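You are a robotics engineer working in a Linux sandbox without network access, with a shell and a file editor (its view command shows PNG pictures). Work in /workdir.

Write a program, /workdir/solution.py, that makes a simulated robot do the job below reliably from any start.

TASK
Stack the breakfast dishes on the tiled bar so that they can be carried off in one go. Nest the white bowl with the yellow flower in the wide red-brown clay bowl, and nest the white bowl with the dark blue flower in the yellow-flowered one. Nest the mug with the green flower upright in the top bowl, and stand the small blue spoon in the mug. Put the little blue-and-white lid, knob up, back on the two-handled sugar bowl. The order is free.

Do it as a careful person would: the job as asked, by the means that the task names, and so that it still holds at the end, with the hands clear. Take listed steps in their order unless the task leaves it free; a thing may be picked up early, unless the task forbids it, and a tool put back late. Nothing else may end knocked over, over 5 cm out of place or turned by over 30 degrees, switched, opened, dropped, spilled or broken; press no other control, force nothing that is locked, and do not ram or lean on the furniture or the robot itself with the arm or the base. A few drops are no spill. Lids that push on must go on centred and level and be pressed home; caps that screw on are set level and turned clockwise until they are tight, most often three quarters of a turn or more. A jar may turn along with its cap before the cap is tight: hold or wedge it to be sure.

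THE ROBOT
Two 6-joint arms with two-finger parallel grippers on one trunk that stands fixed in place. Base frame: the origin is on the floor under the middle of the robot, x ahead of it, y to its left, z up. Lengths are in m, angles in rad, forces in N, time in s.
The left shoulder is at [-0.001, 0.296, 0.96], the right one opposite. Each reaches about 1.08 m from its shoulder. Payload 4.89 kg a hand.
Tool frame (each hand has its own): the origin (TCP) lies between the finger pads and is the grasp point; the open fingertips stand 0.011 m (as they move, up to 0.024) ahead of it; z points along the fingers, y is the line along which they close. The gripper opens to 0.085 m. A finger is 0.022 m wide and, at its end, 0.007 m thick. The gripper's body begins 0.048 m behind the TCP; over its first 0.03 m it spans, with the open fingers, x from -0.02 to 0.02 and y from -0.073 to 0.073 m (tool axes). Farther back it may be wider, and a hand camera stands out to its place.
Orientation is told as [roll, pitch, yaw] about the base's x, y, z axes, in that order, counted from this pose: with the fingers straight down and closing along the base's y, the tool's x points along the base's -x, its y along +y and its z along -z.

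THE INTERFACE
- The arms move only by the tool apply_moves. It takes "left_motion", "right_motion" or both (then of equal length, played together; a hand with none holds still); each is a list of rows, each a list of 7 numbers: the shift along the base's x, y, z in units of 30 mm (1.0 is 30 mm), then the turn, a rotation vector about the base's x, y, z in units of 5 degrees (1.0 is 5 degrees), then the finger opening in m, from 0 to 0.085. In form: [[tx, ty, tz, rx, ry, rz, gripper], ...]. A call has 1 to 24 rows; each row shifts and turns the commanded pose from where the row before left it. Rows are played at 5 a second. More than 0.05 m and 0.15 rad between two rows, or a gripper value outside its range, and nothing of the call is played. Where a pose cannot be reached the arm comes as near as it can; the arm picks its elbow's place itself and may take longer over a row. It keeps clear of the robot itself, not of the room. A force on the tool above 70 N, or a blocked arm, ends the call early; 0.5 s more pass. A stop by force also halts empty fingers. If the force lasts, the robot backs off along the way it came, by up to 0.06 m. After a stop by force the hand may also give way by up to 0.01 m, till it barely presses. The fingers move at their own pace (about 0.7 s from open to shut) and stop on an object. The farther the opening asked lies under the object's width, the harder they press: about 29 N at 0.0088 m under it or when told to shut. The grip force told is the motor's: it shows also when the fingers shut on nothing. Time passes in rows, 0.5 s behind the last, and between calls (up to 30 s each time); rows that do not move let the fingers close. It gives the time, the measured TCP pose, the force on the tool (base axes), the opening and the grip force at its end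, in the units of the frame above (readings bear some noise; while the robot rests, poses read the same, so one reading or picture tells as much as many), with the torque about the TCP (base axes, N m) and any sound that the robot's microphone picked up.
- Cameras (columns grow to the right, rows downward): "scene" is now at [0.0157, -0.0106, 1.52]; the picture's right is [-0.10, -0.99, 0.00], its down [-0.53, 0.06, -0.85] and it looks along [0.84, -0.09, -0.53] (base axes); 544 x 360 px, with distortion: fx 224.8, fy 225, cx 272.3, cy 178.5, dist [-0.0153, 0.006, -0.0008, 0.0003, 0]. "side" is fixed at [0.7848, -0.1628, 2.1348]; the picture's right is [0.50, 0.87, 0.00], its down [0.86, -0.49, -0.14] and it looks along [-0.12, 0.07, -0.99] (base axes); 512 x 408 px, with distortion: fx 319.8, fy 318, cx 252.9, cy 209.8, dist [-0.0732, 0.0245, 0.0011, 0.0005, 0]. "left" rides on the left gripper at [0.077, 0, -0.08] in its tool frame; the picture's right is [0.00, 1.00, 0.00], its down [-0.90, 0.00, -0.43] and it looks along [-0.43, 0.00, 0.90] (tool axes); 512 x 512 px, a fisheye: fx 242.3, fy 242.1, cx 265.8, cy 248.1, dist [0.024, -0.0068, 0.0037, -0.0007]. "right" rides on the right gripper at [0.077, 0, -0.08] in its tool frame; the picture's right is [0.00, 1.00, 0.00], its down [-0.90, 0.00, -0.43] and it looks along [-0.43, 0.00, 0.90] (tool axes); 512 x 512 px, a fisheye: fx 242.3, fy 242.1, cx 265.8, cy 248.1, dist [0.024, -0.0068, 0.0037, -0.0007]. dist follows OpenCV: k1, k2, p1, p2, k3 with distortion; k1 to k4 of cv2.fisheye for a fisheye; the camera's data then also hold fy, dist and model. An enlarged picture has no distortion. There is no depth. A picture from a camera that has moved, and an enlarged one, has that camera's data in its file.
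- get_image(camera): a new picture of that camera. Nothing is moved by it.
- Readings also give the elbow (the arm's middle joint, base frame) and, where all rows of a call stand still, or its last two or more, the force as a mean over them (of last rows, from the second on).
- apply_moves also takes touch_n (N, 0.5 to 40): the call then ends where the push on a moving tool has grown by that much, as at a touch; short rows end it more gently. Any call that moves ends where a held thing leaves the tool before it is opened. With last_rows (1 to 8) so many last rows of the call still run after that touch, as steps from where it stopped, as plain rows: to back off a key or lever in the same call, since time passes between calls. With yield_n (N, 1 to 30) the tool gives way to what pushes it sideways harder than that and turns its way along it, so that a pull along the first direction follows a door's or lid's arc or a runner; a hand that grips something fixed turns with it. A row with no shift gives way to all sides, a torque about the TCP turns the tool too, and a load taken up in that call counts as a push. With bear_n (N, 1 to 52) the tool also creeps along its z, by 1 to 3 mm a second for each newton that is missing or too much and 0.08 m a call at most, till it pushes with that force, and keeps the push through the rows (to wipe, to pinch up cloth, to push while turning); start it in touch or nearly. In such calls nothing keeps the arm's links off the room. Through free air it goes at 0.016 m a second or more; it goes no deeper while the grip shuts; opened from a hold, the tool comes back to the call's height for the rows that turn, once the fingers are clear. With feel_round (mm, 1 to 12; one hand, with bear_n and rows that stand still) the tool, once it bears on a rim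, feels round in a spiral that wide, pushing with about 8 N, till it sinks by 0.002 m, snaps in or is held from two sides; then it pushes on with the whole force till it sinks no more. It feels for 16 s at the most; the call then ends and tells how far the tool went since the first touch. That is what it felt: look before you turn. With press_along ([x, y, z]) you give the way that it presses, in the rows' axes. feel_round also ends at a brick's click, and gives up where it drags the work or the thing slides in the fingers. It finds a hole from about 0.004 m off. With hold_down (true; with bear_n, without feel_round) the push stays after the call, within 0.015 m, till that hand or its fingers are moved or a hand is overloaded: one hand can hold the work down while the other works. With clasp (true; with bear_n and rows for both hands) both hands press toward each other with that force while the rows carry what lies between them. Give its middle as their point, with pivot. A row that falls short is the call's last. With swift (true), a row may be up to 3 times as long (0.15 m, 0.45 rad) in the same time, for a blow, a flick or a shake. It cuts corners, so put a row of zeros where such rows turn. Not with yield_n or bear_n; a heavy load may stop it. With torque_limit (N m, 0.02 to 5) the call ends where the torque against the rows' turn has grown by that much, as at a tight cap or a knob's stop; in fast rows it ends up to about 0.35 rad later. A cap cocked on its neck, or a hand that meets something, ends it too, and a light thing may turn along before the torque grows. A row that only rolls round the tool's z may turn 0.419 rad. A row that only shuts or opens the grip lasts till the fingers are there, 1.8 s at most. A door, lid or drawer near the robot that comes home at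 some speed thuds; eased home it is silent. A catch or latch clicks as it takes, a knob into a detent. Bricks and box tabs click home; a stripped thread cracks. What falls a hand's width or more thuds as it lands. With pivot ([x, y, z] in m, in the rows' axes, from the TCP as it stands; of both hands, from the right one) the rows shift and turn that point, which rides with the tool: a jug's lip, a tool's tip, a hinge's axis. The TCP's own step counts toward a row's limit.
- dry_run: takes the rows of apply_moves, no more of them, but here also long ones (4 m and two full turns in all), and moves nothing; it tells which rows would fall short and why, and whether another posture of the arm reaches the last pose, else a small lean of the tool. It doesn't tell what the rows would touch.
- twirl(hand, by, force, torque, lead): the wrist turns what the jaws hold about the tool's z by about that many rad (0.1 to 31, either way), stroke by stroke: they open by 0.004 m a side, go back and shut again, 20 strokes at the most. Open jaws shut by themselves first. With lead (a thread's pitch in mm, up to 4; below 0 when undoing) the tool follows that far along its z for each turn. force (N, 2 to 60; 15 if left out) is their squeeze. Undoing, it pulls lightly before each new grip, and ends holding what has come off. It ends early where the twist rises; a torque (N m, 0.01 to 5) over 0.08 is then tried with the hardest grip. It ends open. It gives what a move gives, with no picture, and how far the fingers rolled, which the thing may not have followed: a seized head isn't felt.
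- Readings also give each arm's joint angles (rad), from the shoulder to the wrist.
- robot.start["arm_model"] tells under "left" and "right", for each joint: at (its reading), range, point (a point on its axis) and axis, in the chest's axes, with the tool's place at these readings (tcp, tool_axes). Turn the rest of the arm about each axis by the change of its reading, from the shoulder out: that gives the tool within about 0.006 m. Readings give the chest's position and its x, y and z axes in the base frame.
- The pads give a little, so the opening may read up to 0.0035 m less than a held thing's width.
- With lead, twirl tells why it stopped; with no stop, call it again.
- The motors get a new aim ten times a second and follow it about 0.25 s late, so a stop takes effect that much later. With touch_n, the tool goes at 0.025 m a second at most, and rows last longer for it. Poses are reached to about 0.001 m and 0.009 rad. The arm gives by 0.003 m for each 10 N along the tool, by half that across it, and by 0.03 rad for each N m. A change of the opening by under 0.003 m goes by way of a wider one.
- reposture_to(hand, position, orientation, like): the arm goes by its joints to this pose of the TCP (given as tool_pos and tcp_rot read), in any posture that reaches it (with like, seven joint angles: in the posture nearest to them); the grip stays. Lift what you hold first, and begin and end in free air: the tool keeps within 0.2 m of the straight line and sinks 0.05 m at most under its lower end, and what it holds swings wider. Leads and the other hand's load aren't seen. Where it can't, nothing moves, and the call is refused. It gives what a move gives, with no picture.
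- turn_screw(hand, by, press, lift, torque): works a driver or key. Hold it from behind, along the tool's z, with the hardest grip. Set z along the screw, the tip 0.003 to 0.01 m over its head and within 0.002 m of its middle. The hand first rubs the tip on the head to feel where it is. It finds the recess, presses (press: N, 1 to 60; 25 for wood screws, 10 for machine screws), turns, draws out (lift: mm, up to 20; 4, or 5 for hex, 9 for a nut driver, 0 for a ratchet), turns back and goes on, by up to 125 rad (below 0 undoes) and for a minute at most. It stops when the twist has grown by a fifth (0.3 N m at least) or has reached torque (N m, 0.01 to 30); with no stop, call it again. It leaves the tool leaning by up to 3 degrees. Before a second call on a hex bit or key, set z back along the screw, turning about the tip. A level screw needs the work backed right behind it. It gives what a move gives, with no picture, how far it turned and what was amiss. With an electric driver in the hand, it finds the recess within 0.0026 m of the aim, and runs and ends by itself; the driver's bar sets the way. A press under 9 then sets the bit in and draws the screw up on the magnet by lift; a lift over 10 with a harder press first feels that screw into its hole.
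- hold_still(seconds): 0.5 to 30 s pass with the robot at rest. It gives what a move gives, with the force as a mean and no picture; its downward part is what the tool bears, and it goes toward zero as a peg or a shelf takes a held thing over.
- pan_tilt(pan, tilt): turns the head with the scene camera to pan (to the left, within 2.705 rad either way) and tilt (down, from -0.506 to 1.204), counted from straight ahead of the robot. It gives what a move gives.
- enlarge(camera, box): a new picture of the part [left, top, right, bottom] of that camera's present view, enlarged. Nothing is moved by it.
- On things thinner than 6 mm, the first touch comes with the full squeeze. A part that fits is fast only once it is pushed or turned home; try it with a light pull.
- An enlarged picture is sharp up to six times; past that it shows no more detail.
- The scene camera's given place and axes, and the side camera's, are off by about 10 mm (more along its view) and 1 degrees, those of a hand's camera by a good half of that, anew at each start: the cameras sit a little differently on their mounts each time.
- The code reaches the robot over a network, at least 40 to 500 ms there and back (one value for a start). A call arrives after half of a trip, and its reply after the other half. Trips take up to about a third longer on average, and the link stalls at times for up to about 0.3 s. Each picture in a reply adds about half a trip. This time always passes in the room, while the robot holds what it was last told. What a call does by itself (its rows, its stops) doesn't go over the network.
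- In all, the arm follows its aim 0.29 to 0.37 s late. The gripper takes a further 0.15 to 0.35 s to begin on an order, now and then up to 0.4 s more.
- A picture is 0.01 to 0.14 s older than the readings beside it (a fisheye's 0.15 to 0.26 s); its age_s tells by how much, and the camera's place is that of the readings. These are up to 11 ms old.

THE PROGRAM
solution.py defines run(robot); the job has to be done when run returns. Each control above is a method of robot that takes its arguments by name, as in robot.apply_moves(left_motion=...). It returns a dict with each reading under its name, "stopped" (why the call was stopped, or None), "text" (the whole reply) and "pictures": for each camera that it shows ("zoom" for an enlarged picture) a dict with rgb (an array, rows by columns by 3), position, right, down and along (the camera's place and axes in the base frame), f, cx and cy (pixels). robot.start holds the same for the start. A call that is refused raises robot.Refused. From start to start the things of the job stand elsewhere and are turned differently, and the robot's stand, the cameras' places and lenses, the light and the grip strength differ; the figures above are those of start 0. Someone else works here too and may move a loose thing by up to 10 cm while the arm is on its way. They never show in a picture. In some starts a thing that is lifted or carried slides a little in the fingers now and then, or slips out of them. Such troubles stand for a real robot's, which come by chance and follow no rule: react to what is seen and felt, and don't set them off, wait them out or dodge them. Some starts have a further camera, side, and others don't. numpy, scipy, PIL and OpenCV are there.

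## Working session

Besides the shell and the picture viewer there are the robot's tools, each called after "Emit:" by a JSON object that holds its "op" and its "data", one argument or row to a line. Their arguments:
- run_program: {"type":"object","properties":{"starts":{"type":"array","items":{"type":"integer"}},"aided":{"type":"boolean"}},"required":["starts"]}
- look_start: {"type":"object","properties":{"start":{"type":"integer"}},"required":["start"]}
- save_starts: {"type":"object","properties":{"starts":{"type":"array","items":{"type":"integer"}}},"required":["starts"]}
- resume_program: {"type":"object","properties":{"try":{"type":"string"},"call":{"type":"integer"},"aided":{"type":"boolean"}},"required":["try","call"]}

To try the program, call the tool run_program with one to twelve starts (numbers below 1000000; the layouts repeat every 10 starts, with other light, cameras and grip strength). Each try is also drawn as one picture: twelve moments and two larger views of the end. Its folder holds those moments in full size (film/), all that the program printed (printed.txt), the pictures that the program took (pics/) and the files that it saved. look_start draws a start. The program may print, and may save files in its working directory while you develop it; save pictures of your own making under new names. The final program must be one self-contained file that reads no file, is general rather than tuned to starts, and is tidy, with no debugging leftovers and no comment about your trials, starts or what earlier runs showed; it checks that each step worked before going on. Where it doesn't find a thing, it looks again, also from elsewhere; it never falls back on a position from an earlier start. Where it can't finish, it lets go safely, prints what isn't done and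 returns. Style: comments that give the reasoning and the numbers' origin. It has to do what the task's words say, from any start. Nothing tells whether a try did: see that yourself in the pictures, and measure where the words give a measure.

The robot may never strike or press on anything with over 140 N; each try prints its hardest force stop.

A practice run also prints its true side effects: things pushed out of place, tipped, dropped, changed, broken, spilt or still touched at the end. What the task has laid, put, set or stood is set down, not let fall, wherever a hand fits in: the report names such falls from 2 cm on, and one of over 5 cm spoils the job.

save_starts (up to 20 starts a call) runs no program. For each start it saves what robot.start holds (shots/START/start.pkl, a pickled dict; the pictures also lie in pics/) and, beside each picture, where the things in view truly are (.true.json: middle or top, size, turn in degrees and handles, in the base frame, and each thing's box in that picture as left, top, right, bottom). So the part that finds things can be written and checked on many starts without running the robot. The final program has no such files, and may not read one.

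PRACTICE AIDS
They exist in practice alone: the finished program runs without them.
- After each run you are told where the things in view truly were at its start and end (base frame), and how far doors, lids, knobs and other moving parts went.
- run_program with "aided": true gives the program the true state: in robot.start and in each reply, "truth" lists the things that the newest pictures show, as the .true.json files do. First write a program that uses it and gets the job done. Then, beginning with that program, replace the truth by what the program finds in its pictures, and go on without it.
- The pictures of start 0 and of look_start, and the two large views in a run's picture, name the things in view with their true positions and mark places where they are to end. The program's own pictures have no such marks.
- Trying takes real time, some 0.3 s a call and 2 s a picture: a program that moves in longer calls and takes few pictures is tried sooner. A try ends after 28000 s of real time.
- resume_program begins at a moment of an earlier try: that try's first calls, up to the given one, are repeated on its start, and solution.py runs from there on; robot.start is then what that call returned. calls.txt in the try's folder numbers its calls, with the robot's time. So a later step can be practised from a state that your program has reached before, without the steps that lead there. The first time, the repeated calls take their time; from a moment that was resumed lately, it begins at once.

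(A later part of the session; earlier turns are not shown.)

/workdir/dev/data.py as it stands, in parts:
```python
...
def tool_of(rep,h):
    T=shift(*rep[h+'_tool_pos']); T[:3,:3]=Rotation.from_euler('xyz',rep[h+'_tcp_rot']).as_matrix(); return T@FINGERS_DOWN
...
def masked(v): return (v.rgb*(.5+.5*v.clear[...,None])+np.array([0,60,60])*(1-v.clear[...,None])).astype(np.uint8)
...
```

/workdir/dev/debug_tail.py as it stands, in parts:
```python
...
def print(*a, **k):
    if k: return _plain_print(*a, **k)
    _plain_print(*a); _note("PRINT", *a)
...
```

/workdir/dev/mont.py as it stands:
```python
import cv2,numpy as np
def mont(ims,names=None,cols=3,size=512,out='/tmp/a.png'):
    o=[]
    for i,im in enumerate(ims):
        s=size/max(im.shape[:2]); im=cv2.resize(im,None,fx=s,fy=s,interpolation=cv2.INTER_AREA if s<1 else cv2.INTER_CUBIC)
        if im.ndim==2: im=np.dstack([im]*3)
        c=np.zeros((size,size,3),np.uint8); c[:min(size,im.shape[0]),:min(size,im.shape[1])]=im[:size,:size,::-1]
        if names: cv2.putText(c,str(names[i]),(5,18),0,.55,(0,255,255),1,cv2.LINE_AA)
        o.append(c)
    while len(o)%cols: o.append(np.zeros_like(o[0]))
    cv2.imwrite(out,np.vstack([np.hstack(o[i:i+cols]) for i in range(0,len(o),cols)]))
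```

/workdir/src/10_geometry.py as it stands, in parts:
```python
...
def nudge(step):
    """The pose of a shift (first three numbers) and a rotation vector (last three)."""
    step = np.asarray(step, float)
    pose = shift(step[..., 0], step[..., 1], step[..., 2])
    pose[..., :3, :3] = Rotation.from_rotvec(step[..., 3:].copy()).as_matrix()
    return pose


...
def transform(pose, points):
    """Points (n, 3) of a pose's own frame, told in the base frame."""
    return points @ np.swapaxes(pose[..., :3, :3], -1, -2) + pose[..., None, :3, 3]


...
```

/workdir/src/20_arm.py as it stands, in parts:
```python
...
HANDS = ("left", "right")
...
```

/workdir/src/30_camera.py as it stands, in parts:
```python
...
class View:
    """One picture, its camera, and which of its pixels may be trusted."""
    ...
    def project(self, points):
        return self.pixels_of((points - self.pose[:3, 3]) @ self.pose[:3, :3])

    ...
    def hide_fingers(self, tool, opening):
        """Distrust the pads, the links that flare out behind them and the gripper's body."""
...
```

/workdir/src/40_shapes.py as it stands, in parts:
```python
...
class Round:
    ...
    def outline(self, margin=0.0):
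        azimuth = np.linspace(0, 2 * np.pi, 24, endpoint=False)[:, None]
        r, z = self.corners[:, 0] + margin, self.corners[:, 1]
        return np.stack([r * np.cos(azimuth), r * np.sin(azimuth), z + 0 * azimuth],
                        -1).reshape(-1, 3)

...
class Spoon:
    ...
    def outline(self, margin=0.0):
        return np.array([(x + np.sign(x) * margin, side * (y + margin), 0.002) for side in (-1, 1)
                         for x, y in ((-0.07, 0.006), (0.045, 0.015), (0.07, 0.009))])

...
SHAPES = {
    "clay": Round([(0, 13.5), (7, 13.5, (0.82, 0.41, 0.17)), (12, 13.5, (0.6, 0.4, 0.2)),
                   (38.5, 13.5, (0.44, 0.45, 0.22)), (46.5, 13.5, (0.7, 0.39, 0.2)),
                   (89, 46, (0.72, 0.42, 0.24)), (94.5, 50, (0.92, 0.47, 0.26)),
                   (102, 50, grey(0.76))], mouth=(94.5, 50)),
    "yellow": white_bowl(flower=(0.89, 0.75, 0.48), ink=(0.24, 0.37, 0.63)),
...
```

```bash
cd /workdir && cat runs/007_start21/trace.txt | cut -c1-210
```

```text
[  1   2.9] right 10 rows  [0.2997, -0.4193, 1.3005] F [-0.31, -0.56, -0.1] T [0.0, 0.0, -0.01] w 0.0851 0.0  
[  2   5.6] left 8 rows  [0.4197, 0.33, 1.2801] F [-0.23, 0.96, -0.02] T [0.02, 0.0, 0.0] w 0.0853 0.0  
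[  4   8.9] left 9 rows  [0.4696, 0.1803, 1.2807] F [-0.21, -0.63, 0.34] T [0.0, -0.01, 0.04] w 0.0853 0.1  
[  6  14.4] left 20 rows  [0.5503, 0.0996, 1.2199] F [0.24, -0.12, 0.4] T [0.04, 0.04, 0.0] w 0.0853 0.0  
[  8  19.4] left 18 rows  [0.721, 0.0497, 1.2187] F [0.59, -0.31, 0.24] T [0.03, 0.0, -0.01] w 0.0853 0.0  
[ 10  22.7] left 9 rows  [0.5997, 0.0302, 1.171] F [-0.53, -0.17, -0.68] T [-0.02, -0.03, 0.0] w 0.0853 0.1  
[ 12  28.2] left 20 rows  [0.5001, 0.1003, 1.1993] F [0.29, 0.1, -0.18] T [-0.01, -0.03, -0.01] w 0.0853 0.1  
[ 14  33.7] left 20 rows  [0.2999, 0.4205, 1.2997] F [-0.06, 0.51, -0.11] T [-0.03, 0.02, 0.02] w 0.0853 0.1  
[ 16  35.3] mount [ 1.2 -2.6 -3.6  0.6  3.7 -3. ] 0.37
[ 17  52.7] right 19 rows  [0.5494, -0.1999, 1.2196] F [0.14, 0.25, -0.49] T [0.01, -0.01, -0.04] w 0.0851 0.1  
[ 19  58.0] right 19 rows  [0.7606, -0.1999, 1.2204] F [0.05, -0.15, 0.15] T [-0.04, 0.01, 0.01] w 0.0851 0.0  
[ 21  61.3] right 9 rows  [0.5996, -0.1505, 1.1705] F [-0.4, 0.65, -0.54] T [0.01, 0.01, 0.01] w 0.0851 0.0  
[ 23  64.9] right 11 rows  [0.6002, -0.2007, 1.1994] F [-0.1, -0.29, -0.12] T [0.0, 0.0, 0.0] w 0.0851 0.0  
[ 25  68.8] right 12 rows  [0.5007, -0.1989, 1.1995] F [-0.2, 0.08, 0.11] T [-0.02, -0.01, -0.03] w 0.0851 0.1  
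[ 26  68.8] mount [  1.4  -1.7 -10.5   2.8  -0.2  -4.5] 0.21
[ 26  68.8] ornaments 98 [0.75 0.33] [[0.9  0.73 0.15 1.17 1.49]]
[ 26  68.8]   fit search clay 0.82 at [ 0.5429 -0.0299  0.94  ] tilt 0.0 ERR [-0.1 -0.9  0. ] truetilt 0
[ 26  68.8]   fit search yellow 0.81 at [ 0.5138 -0.3091  0.94  ] tilt 0.0 ERR [-0.2  0.9  0. ] truetilt 0
[ 26  68.8]   fit search blue 0.78 at [ 0.9218 -0.3074  0.94  ] tilt 0.0 ERR [-1.2  0.6  0. ] truetilt 0
[ 26  68.8]   fit search mug 0.66 at [0.6433 0.1891 0.94  ] tilt 0.0 ERR [ 0.3 -0.9  0. ] truetilt None
[ 26  68.8]   fit search sugar 0.71 at [0.9937 0.2194 0.94  ] tilt 0.0 ERR [-0.3 -0.6  0. ] truetilt 0
[ 26  68.8]   fit search lid 0.55 at [ 0.9047 -0.0694  0.94  ] tilt 0.0 ERR [-0.3 -0.4  0. ] truetilt 0
[ 26  68.8]   fit search spoon 0.93 at [0.5523 0.2415 0.94  ] tilt 0.0 ERR [ 0.3 -0.5  0. ] truetilt 0
[ 26  68.8]   fit search spoon 0.50 at [0.5518 0.2398 0.94  ] tilt 0.0 ERR [-0.2 -2.2  0. ] truetilt 0
[ 27 104.1] right 20 rows  [0.2995, -0.4205, 1.2999] F [-0.34, -0.42, -0.13] T [-0.01, 0.01, -0.01] w 0.0851 0.0  
[ 28 108.6] left 15 rows  [0.3733, 0.0621, 1.3005] F [0.34, -0.78, 0.41] T [0.02, -0.01, 0.04] w 0.0367 0.0  
[ 29 112.3] left 14 rows  [0.4285, -0.208, 1.0502] F [-0.1, -0.78, 0.0] T [0.0, 0.0, -0.02] w 0.0367 0.0  
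[ 30 112.3]   fit sight yellow 0.85 at [ 0.5137 -0.3106  0.94  ] tilt 0.0 ERR [-0.3 -0.6  0. ] truetilt 0
[ 30 112.3]   fit search yellow 0.85 at [ 0.5137 -0.3106  0.94  ] tilt 0.0 ERR [-0.3 -0.6  0. ] truetilt 0
[ 31 116.2] left 9 rows  [0.4421, -0.2251, 1.0297] F [0.17, -0.38, 0.12] T [-0.02, -0.03, -0.01] w 0.0367 0.0  
[ 32 117.7] left 3 rows  [0.4421, -0.2251, 1.0285] F [0.12, -0.11, -0.09] T [-0.02, 0.03, -0.01] w 0.0367 0.1  
[ 33 119.2] left 3 rows  [0.442, -0.2247, 1.0293] F [-0.05, -0.12, 0.17] T [0.01, 0.03, -0.02] w 0.0367 0.1  
[ 34 122.2] left 11 rows 2.5 [0.46, -0.2469, 1.0004] F [-0.07, 0.18, 0.0] T [-0.01, 0.0, 0.0] w 0.0367 0.1  
[ 35 122.2]   fit sight yellow 0.83 at [ 0.5137 -0.3103  0.94  ] tilt 0.0 ERR [-0.3 -0.3  0. ] truetilt 0
[ 35 122.2]   fit search yellow 0.83 at [ 0.5138 -0.3103  0.94  ] tilt 0.0 ERR [-0.2 -0.3  0. ] truetilt 0
[ 36 125.0] left 3 rows  [0.4595, -0.246, 1.0002] F [-0.07, 0.06, 0.05] T [-0.01, 0.02, 0.0] w 0.0367 0.0  
[ 37 126.5] left 3 rows  [0.4605, -0.2455, 1.0003] F [0.02, 0.02, 0.2] T [-0.02, 0.0, 0.0] w 0.0367 0.1  
[ 38 128.0] left 3 rows  [0.4608, -0.2463, 1.0003] F [-0.04, -0.19, -0.17] T [0.05, -0.02, -0.02] w 0.0367 0.0  
[ 39 130.0] left 3 rows  [0.4598, -0.2465, 1.0006] F [0.1, -0.41, 0.4] T [0.02, -0.1, -0.02] w 0.0061 24.7  
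[ 40 132.6] left 8 rows  [0.4606, -0.2467, 1.0407] F [-0.26, 0.05, -2.85] T [0.2, 0.19, 0.0] w 0.0061 24.9  
[ 41 132.6]   fit check_grip yellow 0.86 at [ 0.5144 -0.3088  0.9802] tilt 1.2 ERR [0.  0.3 0.2] truetilt 1
[ 42 138.1] left 14 rows  [0.4718, 0.0139, 1.0742] F [-0.13, 0.42, -3.23] T [0.11, 0.22, 0.01] w 0.0061 26.0  
[ 43 138.1]   fit check_grip yellow 0.85 at [ 0.5415 -0.0294  1.0138] tilt 0.4 ERR [-0.3 -0.5  0.8] truetilt 0
[ 43 138.1]   fit sight clay 0.80 at [ 0.5428 -0.03    0.94  ] tilt 0.0 ERR [-0.2 -1.   0. ] truetilt 0
[ 43 138.1]   fit search clay 0.80 at [ 0.5428 -0.03    0.94  ] tilt 0.0 ERR [-0.2 -1.   0. ] truetilt 0
[ 44 141.3] left 3 rows  [0.4733, 0.0131, 1.0743] F [0.15, -0.24, -2.95] T [0.14, 0.19, 0.0] w 0.0061 25.5  
[ 45 142.7] left 3 rows  [0.4724, 0.0128, 1.0744] F [-0.04, -0.04, -3.05] T [0.09, 0.22, 0.0] w 0.0061 25.5  
[ 46 144.2] left 3 rows  [0.4722, 0.0137, 1.0755] F [-0.05, 0.11, -2.83] T [0.17, 0.24, 0.03] w 0.0061 25.3  
[ 47 147.5] left 12 rows 2 [0.4723, 0.014, 1.0274] F [-0.31, 0.36, -2.92] T [0.15, 0.21, 0.03] w 0.0061 25.1  
[ 48 147.5]   fit check_grip yellow 0.85 at [ 0.5424 -0.0293  0.9678] tilt 0.1 ERR [-0.6 -0.3  0.8] truetilt 0
[ 48 147.5]   fit sight clay 0.54 at [ 0.5433 -0.0297  0.94  ] tilt 0.0 ERR [ 0.3 -0.7  0. ] truetilt 0
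[ 48 147.5]   fit search clay 0.54 at [ 0.5433 -0.0297  0.94  ] tilt 0.0 ERR [ 0.3 -0.7  0. ] truetilt 0
[ 49 150.3] left 3 rows  [0.4727, 0.013, 1.0245] F [0.05, -0.19, -2.72] T [0.12, 0.22, 0.02] w 0.0061 25.0  
[ 50 151.8] left 3 rows  [0.4733, 0.0142, 1.0247] F [-0.47, 0.04, -2.84] T [0.11, 0.18, 0.01] w 0.0061 25.2  
[ 51 153.3] left 3 rows  [0.474, 0.013, 1.0245] F [0.01, 0.31, -3.02] T [0.12, 0.21, 0.0] w 0.0061 25.5  
[ 52 156.1] left 15 rows 2 [0.4725, 0.0131, 1.0147] F [0.1, -0.6, -2.4] T [0.1, 0.17, 0.0] w 0.0061 25.4 stopped in row 10 (left hand): the force on the tool changed by as much as was asked; the  
[ 53 157.8] left 3 rows  [0.4725, 0.0131, 1.0147] F [-0.15, -0.03, -0.43] T [0.0, 0.0, 0.0] w 0.0107 0.1  
[ 54 160.2] left 8 rows  [0.458, 0.0225, 1.0324] F [-0.26, 0.14, 0.48] T [-0.01, 0.0, -0.01] w 0.0107 0.1  
[ 55 162.3] left 6 rows  [0.4299, 0.0397, 1.0646] F [-0.28, 0.37, -0.34] T [-0.05, 0.03, 0.0] w 0.0107 0.0  
[ 56 162.3]   fit sight yellow 0.86 at [ 0.5421 -0.0299  0.9549] tilt 0.4 ERR [-0.7 -0.   0.9] truetilt 0
[ 56 162.3]   fit search yellow 0.84 at [ 0.5423 -0.0302  0.9547] tilt 0.0 ERR [-0.7 -0.2  0.7] truetilt 0
[ 56 162.3] PRINT yellow True [-0.0012 -0.0002  0.0149] 0.4 0.001
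[ 57 170.2] left 24 rows  [0.3003, 0.4195, 1.2998] F [-0.51, 0.42, 0.04] T [0.01, 0.01, 0.04] w 0.0107 0.1  
[ 58 175.7] right 20 rows  [0.7901, -0.2842, 1.0519] F [0.42, -0.24, -0.1] T [-0.02, 0.01, -0.01] w 0.0362 0.0  
[ 59 175.7]   fit sight blue 0.78 at [ 0.921  -0.3076  0.94  ] tilt 0.0 ERR [-2.   0.4  0. ] truetilt 0
[ 59 175.7]   fit search blue 0.78 at [ 0.921  -0.3076  0.94  ] tilt 0.0 ERR [-2.   0.4  0. ] truetilt 0
[ 60 179.7] right 8 rows  [0.8104, -0.2877, 1.0302] F [0.37, 0.01, -0.21] T [0.01, 0.04, -0.02] w 0.0362 0.1  
[ 61 181.2] right 3 rows  [0.8093, -0.288, 1.0312] F [-0.21, 0.18, 0.26] T [-0.02, 0.0, -0.01] w 0.0362 0.0  
[ 62 182.7] right 3 rows  [0.8103, -0.2876, 1.0303] F [0.05, -0.03, -0.01] T [-0.06, -0.02, -0.03] w 0.0362 0.0  
[ 63 185.5] right 10 rows 2.5 [0.8376, -0.2939, 1.0012] F [-0.46, -0.09, -0.02] T [0.0, -0.02, 0.01] w 0.0362 0.0  
[ 64 185.5]   fit sight blue 0.73 at [ 0.9209 -0.3072  0.94  ] tilt 0.0 ERR [-2.1  0.8  0. ] truetilt 0
[ 64 185.5]   fit search blue 0.73 at [ 0.9209 -0.3072  0.94  ] tilt 0.0 ERR [-2.1  0.8  0. ] truetilt 0
[ 64 185.5]   fit search blue 0.41 at [ 0.9201 -0.2417  0.94  ] tilt 0.0 ERR [-2.9 66.3  0. ] truetilt 0
[ 65 188.7] right 3 rows  [0.837, -0.292, 1.0014] F [0.03, -0.16, 0.1] T [-0.03, -0.04, -0.05] w 0.0362 0.0  
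[ 66 190.1] right 3 rows  [0.8369, -0.2922, 1.0024] F [-0.05, -0.16, -0.16] T [-0.03, -0.03, -0.03] w 0.0362 0.0  
[ 67 191.6] right 3 rows  [0.8372, -0.2931, 1.0014] F [0.15, 0.13, 0.06] T [0.0, 0.01, 0.0] w 0.0362 0.1  
[ 68 193.7] right 3 rows  [0.8376, -0.293, 1.003] F [1.01, -0.9, 1.8] T [-0.24, -0.15, -0.04] w 0.0042 22.9  
[ 69 196.2] right 8 rows  [0.8371, -0.2935, 1.0415] F [-0.26, 0.25, -2.51] T [0.06, 0.26, 0.0] w 0.0042 23.2  
[ 70 196.2]   fit check_grip blue 0.79 at [ 0.9193 -0.3075  0.9765] tilt 2.5 ERR [-0.1  1.3 -0.5] truetilt 3
[ 71 203.3] right 21 rows  [0.4669, -0.0619, 1.104] F [-0.29, 0.51, -3.24] T [-0.1, 0.21, 0.03] w 0.0042 23.3  
[ 72 203.3]   fit check_grip blue 0.81 at [ 0.5441 -0.0281  1.0386] tilt 0.2 ERR [ 0.   0.8 -1.4] truetilt 0
[ 72 203.3]   fit sight yellow 0.86 at [ 0.5422 -0.0298  0.9542] tilt 0.0 ERR [-0.8  0.2  0.2] truetilt 0
[ 72 203.3]   fit search yellow 0.85 at [ 0.542  -0.03    0.9549] tilt 0.0 ERR [-1.  -0.   0.9] truetilt 0
[ 72 203.3]   fit search yellow 0.40 at [ 0.6098 -0.0108  0.9549] tilt 0.0 ERR [66.8 19.2  0.9] truetilt 0
[ 73 206.5] right 3 rows  [0.4646, -0.0637, 1.1026] F [0.09, 0.07, -3.18] T [-0.08, 0.2, 0.01] w 0.0042 23.2  
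[ 74 208.0] right 3 rows  [0.4658, -0.0634, 1.1029] F [0.15, 0.19, -3.03] T [-0.1, 0.23, -0.03] w 0.0042 23.3  
[ 75 209.4] right 3 rows  [0.4649, -0.064, 1.1019] F [-0.04, -0.07, -3.09] T [-0.12, 0.23, 0.02] w 0.0042 23.3  
[ 76 212.9] right 13 rows 2 [0.4646, -0.0635, 1.0506] F [0.44, -0.05, -2.96] T [-0.14, 0.22, 0.0] w 0.0042 23.4  
[ 77 212.9]   fit check_grip blue 0.81 at [ 0.5414 -0.0301  0.9851] tilt 0.3 ERR [ 0.5  1.  -0.9] truetilt 0
[ 77 212.9]   fit sight yellow 0.27 at [ 0.535  -0.0391  0.9505] tilt 6.7 ERR [-6.7 -5.9 -3.7] truetilt 0
[ 78 216.6] right 3 rows  [0.4644, -0.0633, 1.0463] F [0.11, 0.02, -3.2] T [-0.11, 0.25, 0.0] w 0.0042 23.0  
[ 79 218.1] right 3 rows  [0.4654, -0.0631, 1.0475] F [-0.05, -0.06, -2.85] T [-0.12, 0.22, 0.01] w 0.0042 23.6  
[ 80 219.5] right 3 rows  [0.4652, -0.0633, 1.0459] F [-0.12, 0.11, -3.07] T [-0.11, 0.25, 0.0] w 0.0042 23.7  
[ 81 222.6] right 15 rows 2 [0.4653, -0.0636, 1.0341] F [0.3, 0.2, -3.5] T [-0.11, 0.26, 0.01] w 0.0042 23.4 stopped in row 11 (right hand): the force on the tool changed by as much as was asked; the 
[ 82 224.5] right 3 rows  [0.465, -0.0638, 1.0352] F [0.19, 0.01, 1.27] T [0.0, -0.01, -0.02] w 0.0107 0.1  
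[ 83 226.7] right 7 rows  [0.4501, -0.0698, 1.0515] F [-0.12, -0.21, -0.13] T [0.04, 0.0, 0.01] w 0.0107 0.0  
[ 84 228.8] right 6 rows  [0.4194, -0.0825, 1.0843] F [-0.3, 0.06, 0.04] T [0.0, 0.03, 0.02] w 0.0107 0.0  
[ 85 228.8]   fit sight blue 0.84 at [ 0.5417 -0.0308  0.9684] tilt 0.3 ERR [-0.2  0.3 -0.6] truetilt 0
[ 85 228.8]   fit search blue 0.82 at [ 0.541  -0.0312  0.9688] tilt 0.0 ERR [-1.  -0.2 -0.2] truetilt 0
[ 85 228.8]   fit search blue 0.47 at [0.5302 0.0478 0.9688] tilt 0.0 ERR [-11.8  78.8  -0.2] truetilt 0
[ 85 228.8] PRINT blue True [-0.0008 -0.0007  0.0142] 0.3 -0.0016
[ 86 237.3] right 23 rows  [0.3006, -0.4194, 1.3004] F [-0.41, -0.86, 0.07] T [0.02, 0.02, 0.0] w 0.0107 0.0  
[ 87 241.6] left 14 rows  [0.6373, 0.141, 1.2996] F [0.81, -0.54, 0.05] T [0.02, 0.01, -0.03] w 0.0601 0.0  
[ 88 245.1] left 13 rows  [0.8631, -0.0461, 1.075] F [0.5, -0.47, -0.11] T [-0.03, 0.01, -0.01] w 0.0601 0.0  
[ 89 245.1]   fit sight lid 0.55 at [ 0.9062 -0.0701  0.94  ] tilt 0.0 ERR [ 1.2 -1.1  0. ] truetilt 0
[ 89 245.1]   fit search lid 0.55 at [ 0.9062 -0.0701  0.94  ] tilt 0.0 ERR [ 1.2 -1.1  0. ] truetilt 0
[ 90 249.3] left 9 rows  [0.8805, -0.055, 1.0512] F [0.17, 0.01, -0.08] T [-0.01, 0.0, 0.01] w 0.0601 0.0  
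[ 91 250.8] left 3 rows  [0.8805, -0.0549, 1.0514] F [0.01, -0.3, 0.12] T [-0.01, -0.04, 0.02] w 0.0601 0.1  
[ 92 252.3] left 3 rows  [0.8796, -0.0552, 1.0505] F [0.08, 0.25, -0.18] T [-0.01, 0.0, 0.01] w 0.0601 0.1  
[ 93 255.4] left 11 rows 2.5 [0.9001, -0.0664, 1.0179] F [-0.12, -0.1, -0.09] T [-0.01, -0.02, 0.02] w 0.0601 0.0  
[ 94 255.4]   fit sight lid 0.54 at [ 0.9065 -0.0704  0.94  ] tilt 0.0 ERR [ 1.5 -1.4  0. ] truetilt 0
[ 94 255.4]   fit search lid 0.41 at [ 0.9589 -0.141   0.94  ] tilt 0.0 ERR [ 53.9 -72.    0. ] truetilt 0
[ 95 258.5] left 3 rows  [0.9001, -0.0664, 1.0179] F [-0.1, -0.24, -0.29] T [0.06, -0.01, 0.02] w 0.0601 0.1  
[ 96 260.0] left 3 rows  [0.9014, -0.067, 1.0181] F [0.21, 0.21, 0.1] T [-0.01, -0.02, -0.04] w 0.0601 0.0  
[ 97 261.5] left 3 rows  [0.9003, -0.0674, 1.0179] F [0.09, -0.44, 0.13] T [0.0, 0.0, -0.02] w 0.0601 0.0  
[ 98 263.3] left 3 rows  [0.9003, -0.0673, 1.0181] F [-0.16, 0.09, -0.03] T [0.0, 0.01, 0.03] w 0.0362 26.0  
[ 99 265.8] left 8 rows  [0.8998, -0.0675, 1.0585] F [-0.1, -0.05, -1.23] T [0.0, -0.01, 0.0] w 0.0362 25.9  
[100 265.8]   fit check_grip lid 0.58 at [ 0.9027 -0.0711  0.9804] tilt 3.1 ERR [ 0.6 -1.1  0.4] truetilt 0
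[101 271.6] left 16 rows  [0.9863, 0.2209, 1.1325] F [0.07, 0.74, -1.22] T [0.01, 0.02, 0.0] w 0.0362 25.3  
[102 271.6]   fit check_grip lid 0.57 at [0.9947 0.2208 1.0547] tilt 1.5 ERR [-0.1 -0.6  0.7] truetilt 3
[102 271.6]   fit sight sugar 0.62 at [0.9945 0.2196 0.94  ] tilt 0.0 ERR [ 0.5 -0.4  0. ] truetilt 0
[102 271.6]   fit search sugar 0.62 at [0.9945 0.2196 0.94  ] tilt 0.0 ERR [ 0.5 -0.4  0. ] truetilt 0
[103 275.5] left 4 rows  [0.9875, 0.2207, 1.1319] F [-0.01, 0.1, -1.21] T [-0.01, -0.02, 0.01] w 0.0362 26.4  
[104 277.0] left 3 rows  [0.9878, 0.2206, 1.1325] F [-0.14, 0.15, -1.21] T [-0.04, 0.01, -0.01] w 0.0362 25.6  
[105 279.1] left 6 rows 2 [0.9872, 0.2201, 1.1162] F [0.12, 0.12, -1.21] T [-0.01, 0.03, 0.02] w 0.0362 25.5  
[106 279.1]   fit check_grip lid 0.59 at [0.9941 0.2189 1.0381] tilt 0.5 ERR [ 1.3 -0.1  0.1] truetilt 2
[106 279.1]   fit sight sugar 0.61 at [0.9947 0.2196 0.94  ] tilt 0.0 ERR [ 0.7 -0.4  0. ] truetilt 0
[106 279.1]   fit search sugar 0.61 at [0.9947 0.2196 0.94  ] tilt 0.0 ERR [ 0.7 -0.4  0. ] truetilt 0
[107 282.5] left 3 rows  [0.9872, 0.2213, 1.1132] F [-0.39, 0.18, -1.18] T [-0.01, 0.03, 0.02] w 0.0362 25.8  
[108 285.0] left 15 rows 1.5 [0.9879, 0.2214, 1.1033] F [0.7, 0.3, 0.2] T [0.01, 0.05, -0.03] w 0.0362 25.5 stopped in row 9 (left hand): the force on the tool changed by as much as was asked; the c 
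[109 287.1] left 3 rows  [0.9879, 0.2214, 1.1033] F [0.31, 0.26, 0.09] T [0.0, 0.04, 0.02] w 0.0564 0.1  
[110 289.6] left 8 rows  [0.9725, 0.223, 1.1239] F [0.09, -0.08, -0.04] T [0.01, 0.05, 0.0] w 0.0564 0.1  
[111 291.7] left 6 rows  [0.9466, 0.2284, 1.1591] F [0.23, 0.02, 0.15] T [-0.04, -0.02, -0.03] w 0.0564 0.1  
[112 291.7]   fit sight lid 0.59 at [0.9937 0.2194 1.0228] tilt 2.3 ERR [ 1.  -0.5 -1.2] truetilt 0
[112 291.7]   fit search lid 0.55 at [0.9934 0.22   1.0253] tilt 0.0 ERR [-0.6 -0.   1.3] truetilt 0
[112 291.7] PRINT lid True [-0.001  -0.0003  0.0828] 2.3 0.0013
[113 298.6] left 11 rows  [0.6371, 0.2258, 1.1012] F [-0.76, 0.22, -0.81] T [0.0, 0.0, 0.0] w 0.0317 0.2  
[114 298.6]   fit sight mug 0.45 at [0.6431 0.1893 0.94  ] tilt 0.0 ERR [ 0.1 -0.7  0. ] truetilt None
[114 298.6]   fit search mug 0.45 at [0.6431 0.1893 0.94  ] tilt 0.0 ERR [ 0.1 -0.7  0. ] truetilt None
[115 303.1] left 8 rows  [0.6364, 0.2252, 1.0716] F [0.09, 0.01, 0.02] T [0.02, 0.0, -0.04] w 0.0317 0.0  
[116 304.6] left 3 rows  [0.6362, 0.2261, 1.0715] F [-0.3, 0.01, -0.38] T [0.02, -0.01, 0.01] w 0.0317 0.1  
[117 306.1] left 3 rows  [0.6367, 0.2266, 1.0714] F [0.41, -0.06, 0.03] T [0.0, -0.01, 0.02] w 0.0317 0.0  
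[118 309.0] left 10 rows 2.5 [0.6369, 0.2251, 1.0314] F [0.24, -0.09, -0.4] T [0.0, -0.01, 0.01] w 0.0317 0.1  
[119 309.0]   fit sight mug 0.60 at [0.6432 0.1893 0.94  ] tilt 0.0 ERR [ 0.2 -0.7  0. ] truetilt None
[119 309.0]   fit search mug 0.60 at [0.6432 0.1893 0.94  ] tilt 0.0 ERR [ 0.2 -0.7  0. ] truetilt None
[120 313.2] left 3 rows  [0.6369, 0.2262, 1.0316] F [-0.02, -0.22, 0.01] T [-0.02, 0.0, 0.02] w 0.0317 0.1  
[121 314.7] left 3 rows  [0.636, 0.225, 1.0313] F [-0.05, 0.23, -0.21] T [0.04, -0.01, 0.02] w 0.0317 0.1  
[122 316.2] left 3 rows  [0.6369, 0.226, 1.0314] F [0.36, -0.04, -0.14] T [-0.05, 0.02, 0.01] w 0.0317 0.0  
[123 318.2] left 3 rows  [0.6368, 0.2254, 1.032] F [0.3, -0.82, 1.29] T [-0.37, -0.05, 0.01] w 0.0077 25.4  
[124 320.7] left 8 rows  [0.6367, 0.2265, 1.0722] F [-0.1, 0.01, -2.68] T [0.06, 0.03, -0.03] w 0.0077 25.8  
[125 320.7]   fit check_grip mug 0.56 at [0.6482 0.1992 0.9845] tilt 6.3 ERR [5.9 3.8 5.5] truetilt None
[126 326.5] left 14 rows  [0.5514, 0.0028, 1.1358] F [0.01, -0.38, -2.93] T [0.11, 0.0, 0.04] w 0.0077 25.6  
[127 326.5]   fit check_grip mug 0.52 at [ 0.5508 -0.0294  1.0534] tilt 4.9 ERR [14.5  3.6  7.4] truetilt None
[127 326.5]   fit sight blue 0.65 at [ 0.5407 -0.0307  0.9703] tilt 2.0 ERR [-0.4  0.1  1.3] truetilt 0
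[128 330.9] left 8 rows  [0.5477, 0.0029, 1.1353] F [-0.3, -0.08, -3.11] T [0.09, -0.02, -0.01] w 0.0077 25.6  
[129 332.4] left 3 rows  [0.5479, 0.0021, 1.1353] F [0.03, 0.2, -2.98] T [0.08, -0.01, 0.02] w 0.0077 25.4  
[130 333.9] left 3 rows  [0.5493, 0.0029, 1.1345] F [0.19, 0.18, -2.47] T [0.08, -0.06, -0.02] w 0.0077 25.7  
[131 337.1] left 13 rows 2 [0.5487, 0.0016, 1.0858] F [0.0, -0.7, -3.4] T [0.09, 0.0, -0.02] w 0.0077 25.5 stopped in row 12 (left hand): the force on the tool changed by as much as was asked; the  
[132 339.8] left 9 rows  [0.5486, 0.0018, 1.1344] F [-0.23, -0.28, -2.77] T [0.07, -0.05, 0.04] w 0.0077 26.0  
[133 342.6] left 6 rows  [0.5507, 0.0015, 1.1352] F [0.06, -0.07, -3.59] T [0.1, -0.05, -0.01] w 0.0077 26.0  
[134 342.6]   fit check_grip mug 0.53 at [ 0.5451 -0.0294  1.0536] tilt 2.7 ERR [18.9  4.5  6.6] truetilt None
[134 342.6]   fit sight blue 0.73 at [ 0.5394 -0.0318  0.9703] tilt 1.7 ERR [-0.8  0.1  1.3] truetilt 0
[135 346.3] left 6 rows  [0.5489, 0.001, 1.134] F [-0.22, 0.03, -2.58] T [0.1, -0.04, -0.03] w 0.0077 25.7  
[136 349.5] left 13 rows 2 [0.5494, 0.0007, 1.0855] F [-0.3, 0.2, -2.1] T [0.1, -0.02, -0.01] w 0.0077 26.1 stopped in row 12 (left hand): the force on the tool changed by as much as was asked; the  
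[137 352.2] left 9 rows  [0.5491, 0.0006, 1.1337] F [-0.13, 0.19, -2.73] T [0.08, -0.05, 0.01] w 0.0077 25.6  
[138 354.6] left 5 rows  [0.5493, 0.0006, 1.1345] F [0.66, 0.21, -3.41] T [0.17, -0.03, 0.01] w 0.0077 26.0  
[139 354.6]   fit check_grip mug 0.53 at [ 0.5397 -0.0315  1.0541] tilt 0.2 ERR [19.7  4.5  6.1] truetilt None
[139 354.6]   fit sight blue 0.74 at [ 0.5376 -0.0321  0.97  ] tilt 2.1 ERR [-0.4  0.5  1. ] truetilt 0
[140 358.6] left 3 rows  [0.5484, -0.0007, 1.133] F [0.0, -0.42, -2.79] T [0.12, -0.03, 0.02] w 0.0077 25.6  
[141 360.1] left 3 rows  [0.5481, 0.0002, 1.1334] F [0.29, 0.17, -3.15] T [0.11, -0.05, 0.0] w 0.0077 26.5  
[142 363.4] left 13 rows 2 [0.5482, -0.0, 1.0848] F [0.3, -0.2, -2.2] T [0.09, -0.03, 0.0] w 0.0077 25.6 stopped in row 12 (left hand): the force on the tool changed by as much as was asked; the  
[143 366.0] left 9 rows  [0.5478, -0.0005, 1.1334] F [-0.16, -0.06, -2.73] T [0.1, 0.01, 0.01] w 0.0077 25.8  
[144 368.7] left 5 rows  [0.5481, -0.0002, 1.1332] F [0.25, -0.02, -3.26] T [0.09, -0.03, -0.02] w 0.0077 26.0  
[145 368.7]   fit check_grip mug 0.48 at [ 0.546  -0.0311  1.0554] tilt 4.6 ERR [27.6  4.9  8.4] truetilt None
[145 368.7]   fit sight blue 0.71 at [ 0.5358 -0.033   0.9701] tilt 2.0 ERR [-0.2 -0.2  1.1] truetilt 0
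[146 373.6] left 8 rows  [0.5439, -0.0015, 1.1302] F [-0.16, -0.1, -3.03] T [0.11, -0.04, 0.05] w 0.0077 25.9  
[147 375.1] left 3 rows  [0.5455, -0.002, 1.1303] F [-0.05, -0.05, -2.76] T [0.13, -0.07, 0.03] w 0.0077 25.5  
[148 376.6] left 3 rows  [0.5438, -0.0013, 1.1305] F [0.09, 0.02, -2.98] T [0.12, -0.04, 0.02] w 0.0077 25.6  
[149 379.6] left 13 rows 2 [0.5455, -0.0028, 1.0875] F [0.4, -0.1, -3.1] T [0.14, -0.07, -0.01] w 0.0077 25.8 stopped in row 11 (left hand): the force on the tool changed by as much as was asked; the  
[150 382.1] left 8 rows  [0.5452, -0.0026, 1.1308] F [-0.16, 0.17, -2.5] T [0.05, -0.06, 0.01] w 0.0077 25.7  
[151 384.9] left 5 rows  [0.5466, -0.0025, 1.1306] F [0.34, -0.36, -3.39] T [0.1, -0.05, 0.01] w 0.0077 26.3  
[152 384.9]   fit check_grip mug 0.53 at [ 0.5302 -0.031   1.0529] tilt 4.2 ERR [21.4  6.8  5.9] truetilt None
[152 384.9]   fit sight blue 0.72 at [ 0.5334 -0.0343  0.9705] tilt 1.7 ERR [0.  0.2 1.5] truetilt 0
[152 384.9]   fit search blue 0.68 at [ 0.5343 -0.0352  0.9701] tilt 0.0 ERR [ 0.3 -0.2  1.1] truetilt 0
[153 389.9] left 7 rows  [0.5441, -0.004, 1.1311] F [0.15, 0.37, -2.55] T [0.1, -0.04, -0.05] w 0.0077 26.0  
[154 391.3] left 3 rows  [0.5441, -0.0039, 1.1312] F [0.1, -0.34, -2.87] T [0.09, -0.07, 0.05] w 0.0077 25.9  
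[155 392.8] left 3 rows  [0.5455, -0.0048, 1.1314] F [-0.26, -0.13, -2.98] T [0.07, -0.02, -0.02] w 0.0077 25.6  
[156 396.0] left 13 rows 2 [0.5446, -0.0029, 1.0835] F [0.5, 0.7, -2.4] T [0.13, -0.05, -0.04] w 0.0077 25.8 stopped in row 12 (left hand): the force on the tool changed by as much as was asked; the  
[157 398.5] left 8 rows  [0.5448, -0.0021, 1.1316] F [-0.09, 0.24, -2.39] T [0.12, -0.06, -0.02] w 0.0077 25.9  
[157 398.5] PRINT the mug would not go into the blue-flowered bowl
[157 398.5] cpu 117
```

View /workdir/runs/007_start21/film.png

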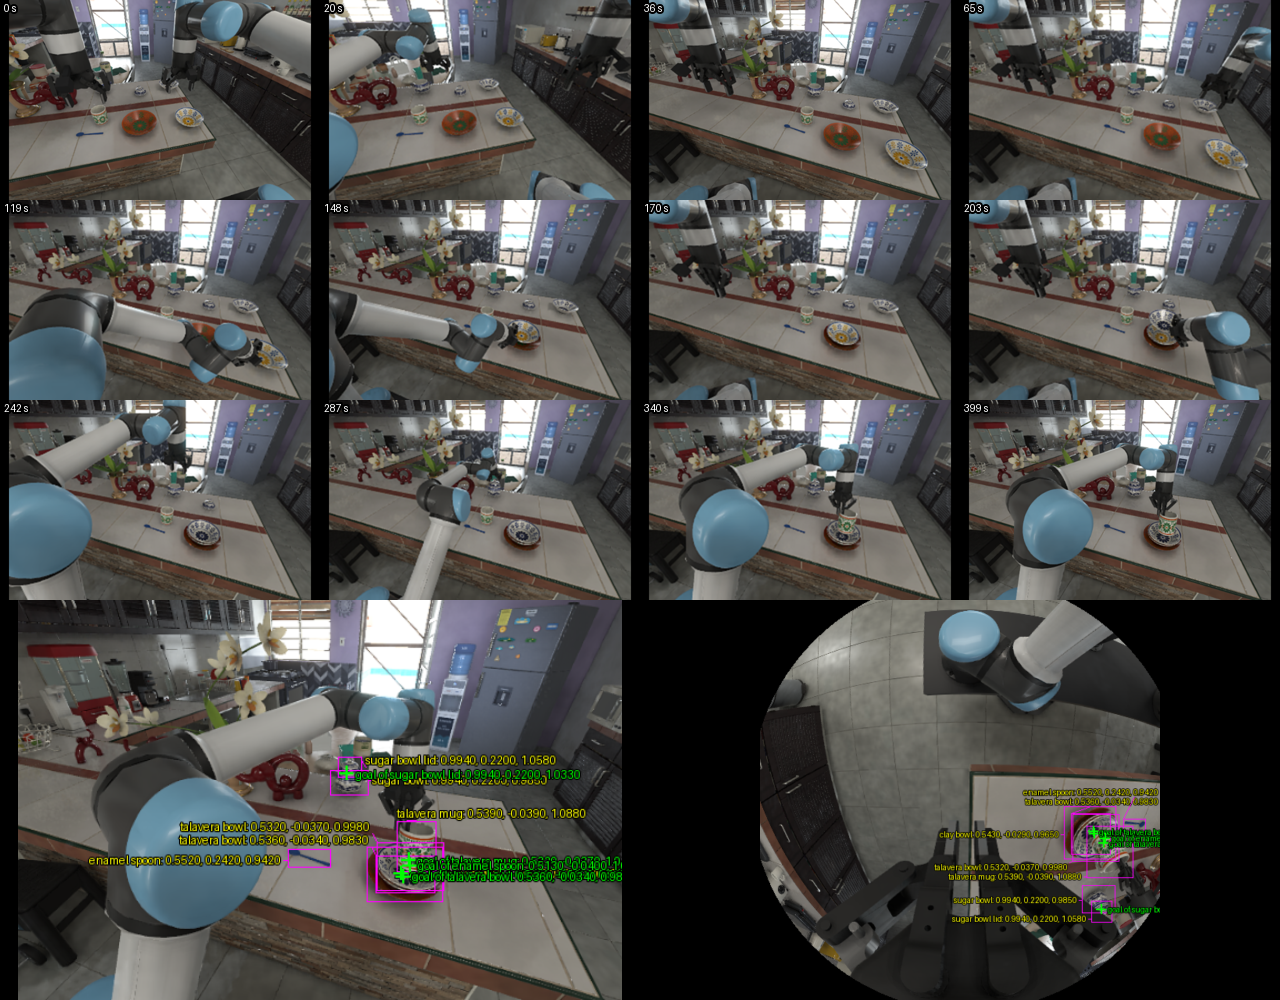

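```bash
cd /workdir && cat > dev/rec.py <<'EOF'
import sys; sys.path.insert(0,'/workdir/dev')
from data import *
np.set_printoptions(precision=4,suppress=True,linewidth=200)
def stream(f):
    out=[]
    if not os.path.exists(f): return out
    with open(f,'rb') as h:
        while True:
            try: out.append(pickle.load(h))
            except Exception: break
    return out
class Run:
    def __init__(s,name):
        s.dir=glob.glob(f'/workdir/runs/{name}*')[0] if '_' in name else sorted(glob.glob(f'/workdir/runs/*_start{name}'))[-1]
        s.R=stream(s.dir+'/record.pkl'); s.F=stream(s.dir+'/fits.pkl')
        m=[np.array(l.split('[')[2].split(']')[0].split(),float)/1e3 for l in open(s.dir+'/trace.txt') if '] mount' in l]
        s.mount=dict(zip(HANDS,[nudge(x) for x in m]))
    def reading(s,n):
        while 'left_tool_pos' not in s.R[n][2]: n-=1
        return s.R[n][2]
    def view(s,n,cam=None):
        rep=s.R[n][2]; cam=cam or list(rep['pictures'])[0]
        v=View(rep['pictures'][cam],s.mount.get(cam,np.eye(4))); v.truth=rep.get('truth',[]); v.cam=cam; v.n=n
        if cam in HANDS:
            r=s.reading(n); v.tool=tool_of(r,cam); v.width=max(r[cam+'_grip_width'],0); v.hide_fingers(v.tool,v.width)
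        return v
    def fitview(s,f):
        v=s.view(f['pic']); v.clear=np.unpackbits(f['clear']).reshape(v.clear.shape); v.blurred={}; return v
    def pics(s): return [n for n,(c,k,r) in enumerate(s.R) if c=='get_image']
def overlay(v,name,pose,im=None,col=(255,0,255)):
    im=np.clip((masked(v)*.3+v.rgb*.7)*1.2,0,255).astype(np.uint8) if im is None else im
    for p in v.project(transform(pose,SHAPES[name].outline())):
        cv2.circle(im,tuple(np.int32(p*16)),12,col,-1,cv2.LINE_AA,4)
    return im
EOF
cat > /tmp/s.py <<'EOF'
import sys; sys.path.insert(0,'/workdir/dev')
from rec import *
r=Run('21')
fs=[f for f in r.F if f['name']=='mug']
fs=[fs[i] for i in (0,1,2,3,5,7)]
mont([overlay(r.fitview(f),'mug',f['pose']) for f in fs],[f['pic'] for f in fs])
for f in fs: print([t for t in r.R[f['pic']][2]['truth'] if 'mug' in t['name']])
EOF
python /tmp/s.py; grep -n "mug\|fit search" runs/007_start20/trace.txt | head -20
```

```text
[{'name': 'talavera mug', 'centre': [0.659, 0.197, 0.986], 'size': [0.115, 0.076, 0.092], 'yaw': 26.0, 'tilt': 0, 'foot_top_z': [0.94, 1.032]}, {'name': 'talavera mug', 'top': [0.643, 0.19, 0.944], 'size': [0.05, 0.05], 'yaw': 26.0}]
[{'name': 'talavera mug', 'centre': [0.659, 0.197, 0.986], 'size': [0.115, 0.076, 0.092], 'yaw': 26.0, 'tilt': 0, 'foot_top_z': [0.94, 1.032]}, {'name': 'talavera mug', 'top': [0.643, 0.19, 0.944], 'size': [0.05, 0.05], 'yaw': 26.0}]
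[{'name': 'talavera mug', 'centre': [0.658, 0.2, 1.025], 'size': [0.115, 0.076, 0.092], 'yaw': 26.0, 'tilt': 3, 'foot_top_z': [0.977, 1.073]}, {'name': 'talavera mug', 'top': [0.642, 0.195, 0.983], 'size': [0.05, 0.05], 'yaw': 26.0}]
[{'name': 'talavera mug', 'centre': [0.557, -0.032, 1.09], 'size': [0.115, 0.076, 0.092], 'yaw': 4.0, 'tilt': 5, 'foot_top_z': [1.039, 1.141]}, {'name': 'talavera mug', 'top': [0.536, -0.033, 1.05], 'size': [0.05, 0.05], 'yaw': 4.0}]
[{'name': 'talavera mug', 'centre': [0.546, -0.035, 1.089], 'size': [0.115, 0.076, 0.092], 'yaw': -2.0, 'tilt': 12, 'foot_top_z': [1.031, 1.147]}, {'name': 'talavera mug', 'top': [0.52, -0.036, 1.052], 'size': [0.05, 0.05], 'yaw': -2.0}]
[{'name': 'talavera mug', 'centre': [0.538, -0.038, 1.086], 'size': [0.115, 0.076, 0.092], 'yaw': -4.0, 'tilt': 17, 'foot_top_z': [1.024, 1.148]}, {'name': 'talavera mug', 'top': [0.509, -0.038, 1.051], 'size': [0.05, 0.05], 'yaw': -4.0}]
17:[ 26  65.8]   fit search clay 0.82 at [ 0.5981 -0.0522  0.94  ] tilt 0.0 ERR [0.1 0.8 0. ] truetilt 0
18:[ 26  65.8]   fit search yellow 0.68 at [ 0.5829 -0.306   0.94  ] tilt 0.0 ERR [-0.1 -0.   0. ] truetilt 0
19:[ 26  65.8]   fit search blue 0.66 at [ 0.9706 -0.2761  0.94  ] tilt 0.0 ERR [-1.4 -0.1  0. ] truetilt 0
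20:[ 26  65.8]   fit search sugar 0.74 at [0.922  0.1531 0.94  ] tilt 0.0 ERR [-0.   0.1  0. ] truetilt 0
21:[ 26  65.8]   fit search lid 0.58 at [ 0.9397 -0.0262  0.94  ] tilt 0.0 ERR [-0.3 -0.2  0. ] truetilt 0
22:[ 26  65.8]   fit search spoon 0.84 at [0.6644 0.3393 0.94  ] tilt 0.0 ERR [0.4 1.3 0. ] truetilt 0
23:[ 26  65.8]   fit search spoon 0.84 at [0.6642 0.3391 0.94  ] tilt 0.0 ERR [0.2 1.1 0. ] truetilt 0
24:[ 26  65.8]   fit search spoon 0.52 at [0.666  0.3421 0.94  ] tilt 0.0 ERR [2.  4.1 0. ] truetilt 0
29:[ 30 108.8]   fit search yellow 0.85 at [ 0.5827 -0.3043  0.94  ] tilt 0.0 ERR [-0.3  1.7  0. ] truetilt 0
35:[ 35 118.1]   fit search yellow 0.83 at [ 0.5828 -0.3046  0.94  ] tilt 0.0 ERR [-0.2  1.4  0. ] truetilt 0
45:[ 43 133.2]   fit search clay 0.80 at [ 0.5982 -0.0527  0.94  ] tilt 0.0 ERR [0.2 0.3 0. ] truetilt 0
52:[ 48 142.0]   fit search clay 0.48 at [ 0.5974 -0.0522  0.94  ] tilt 0.0 ERR [-0.6  0.8  0. ] truetilt 0
61:[ 56 157.6]   fit search yellow 0.83 at [ 0.5968 -0.0516  0.9544] tilt 0.0 ERR [-1.2  2.4  0.4] truetilt 0
66:[ 59 170.7]   fit search blue 0.79 at [ 0.9706 -0.2768  0.94  ] tilt 0.0 ERR [-1.4 -0.8  0. ] truetilt 0
72:[ 64 180.6]   fit search blue 0.79 at [ 0.9707 -0.2767  0.94  ] tilt 0.0 ERR [-1.3 -0.7  0. ] truetilt 0
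79:[ 69 193.1]   fit search yellow 0.85 at [ 0.5966 -0.054   0.9541] tilt 0.0 ERR [-1.4 -0.   0.1] truetilt 0
80:[ 69 193.1]   fit search yellow 0.52 at [ 0.7201 -0.0389  0.9541] tilt 0.0 ERR [1.221e+02 1.510e+01 1.000e-01] truetilt 0
94:[ 81 216.5]   fit search blue 0.75 at [ 0.5926 -0.0569  0.9712] tilt 0.0 ERR [-3.4 -2.9  2.2] truetilt 0
100:[ 85 232.0]   fit search lid 0.60 at [ 0.9407 -0.0257  0.94  ] tilt 0.0 ERR [0.7 0.3 0. ] truetilt 0
113:[ 96 254.1]   fit search sugar 0.69 at [0.9227 0.1539 0.94  ] tilt 0.0 ERR [0.7 0.9 0. ] truetilt 0
```

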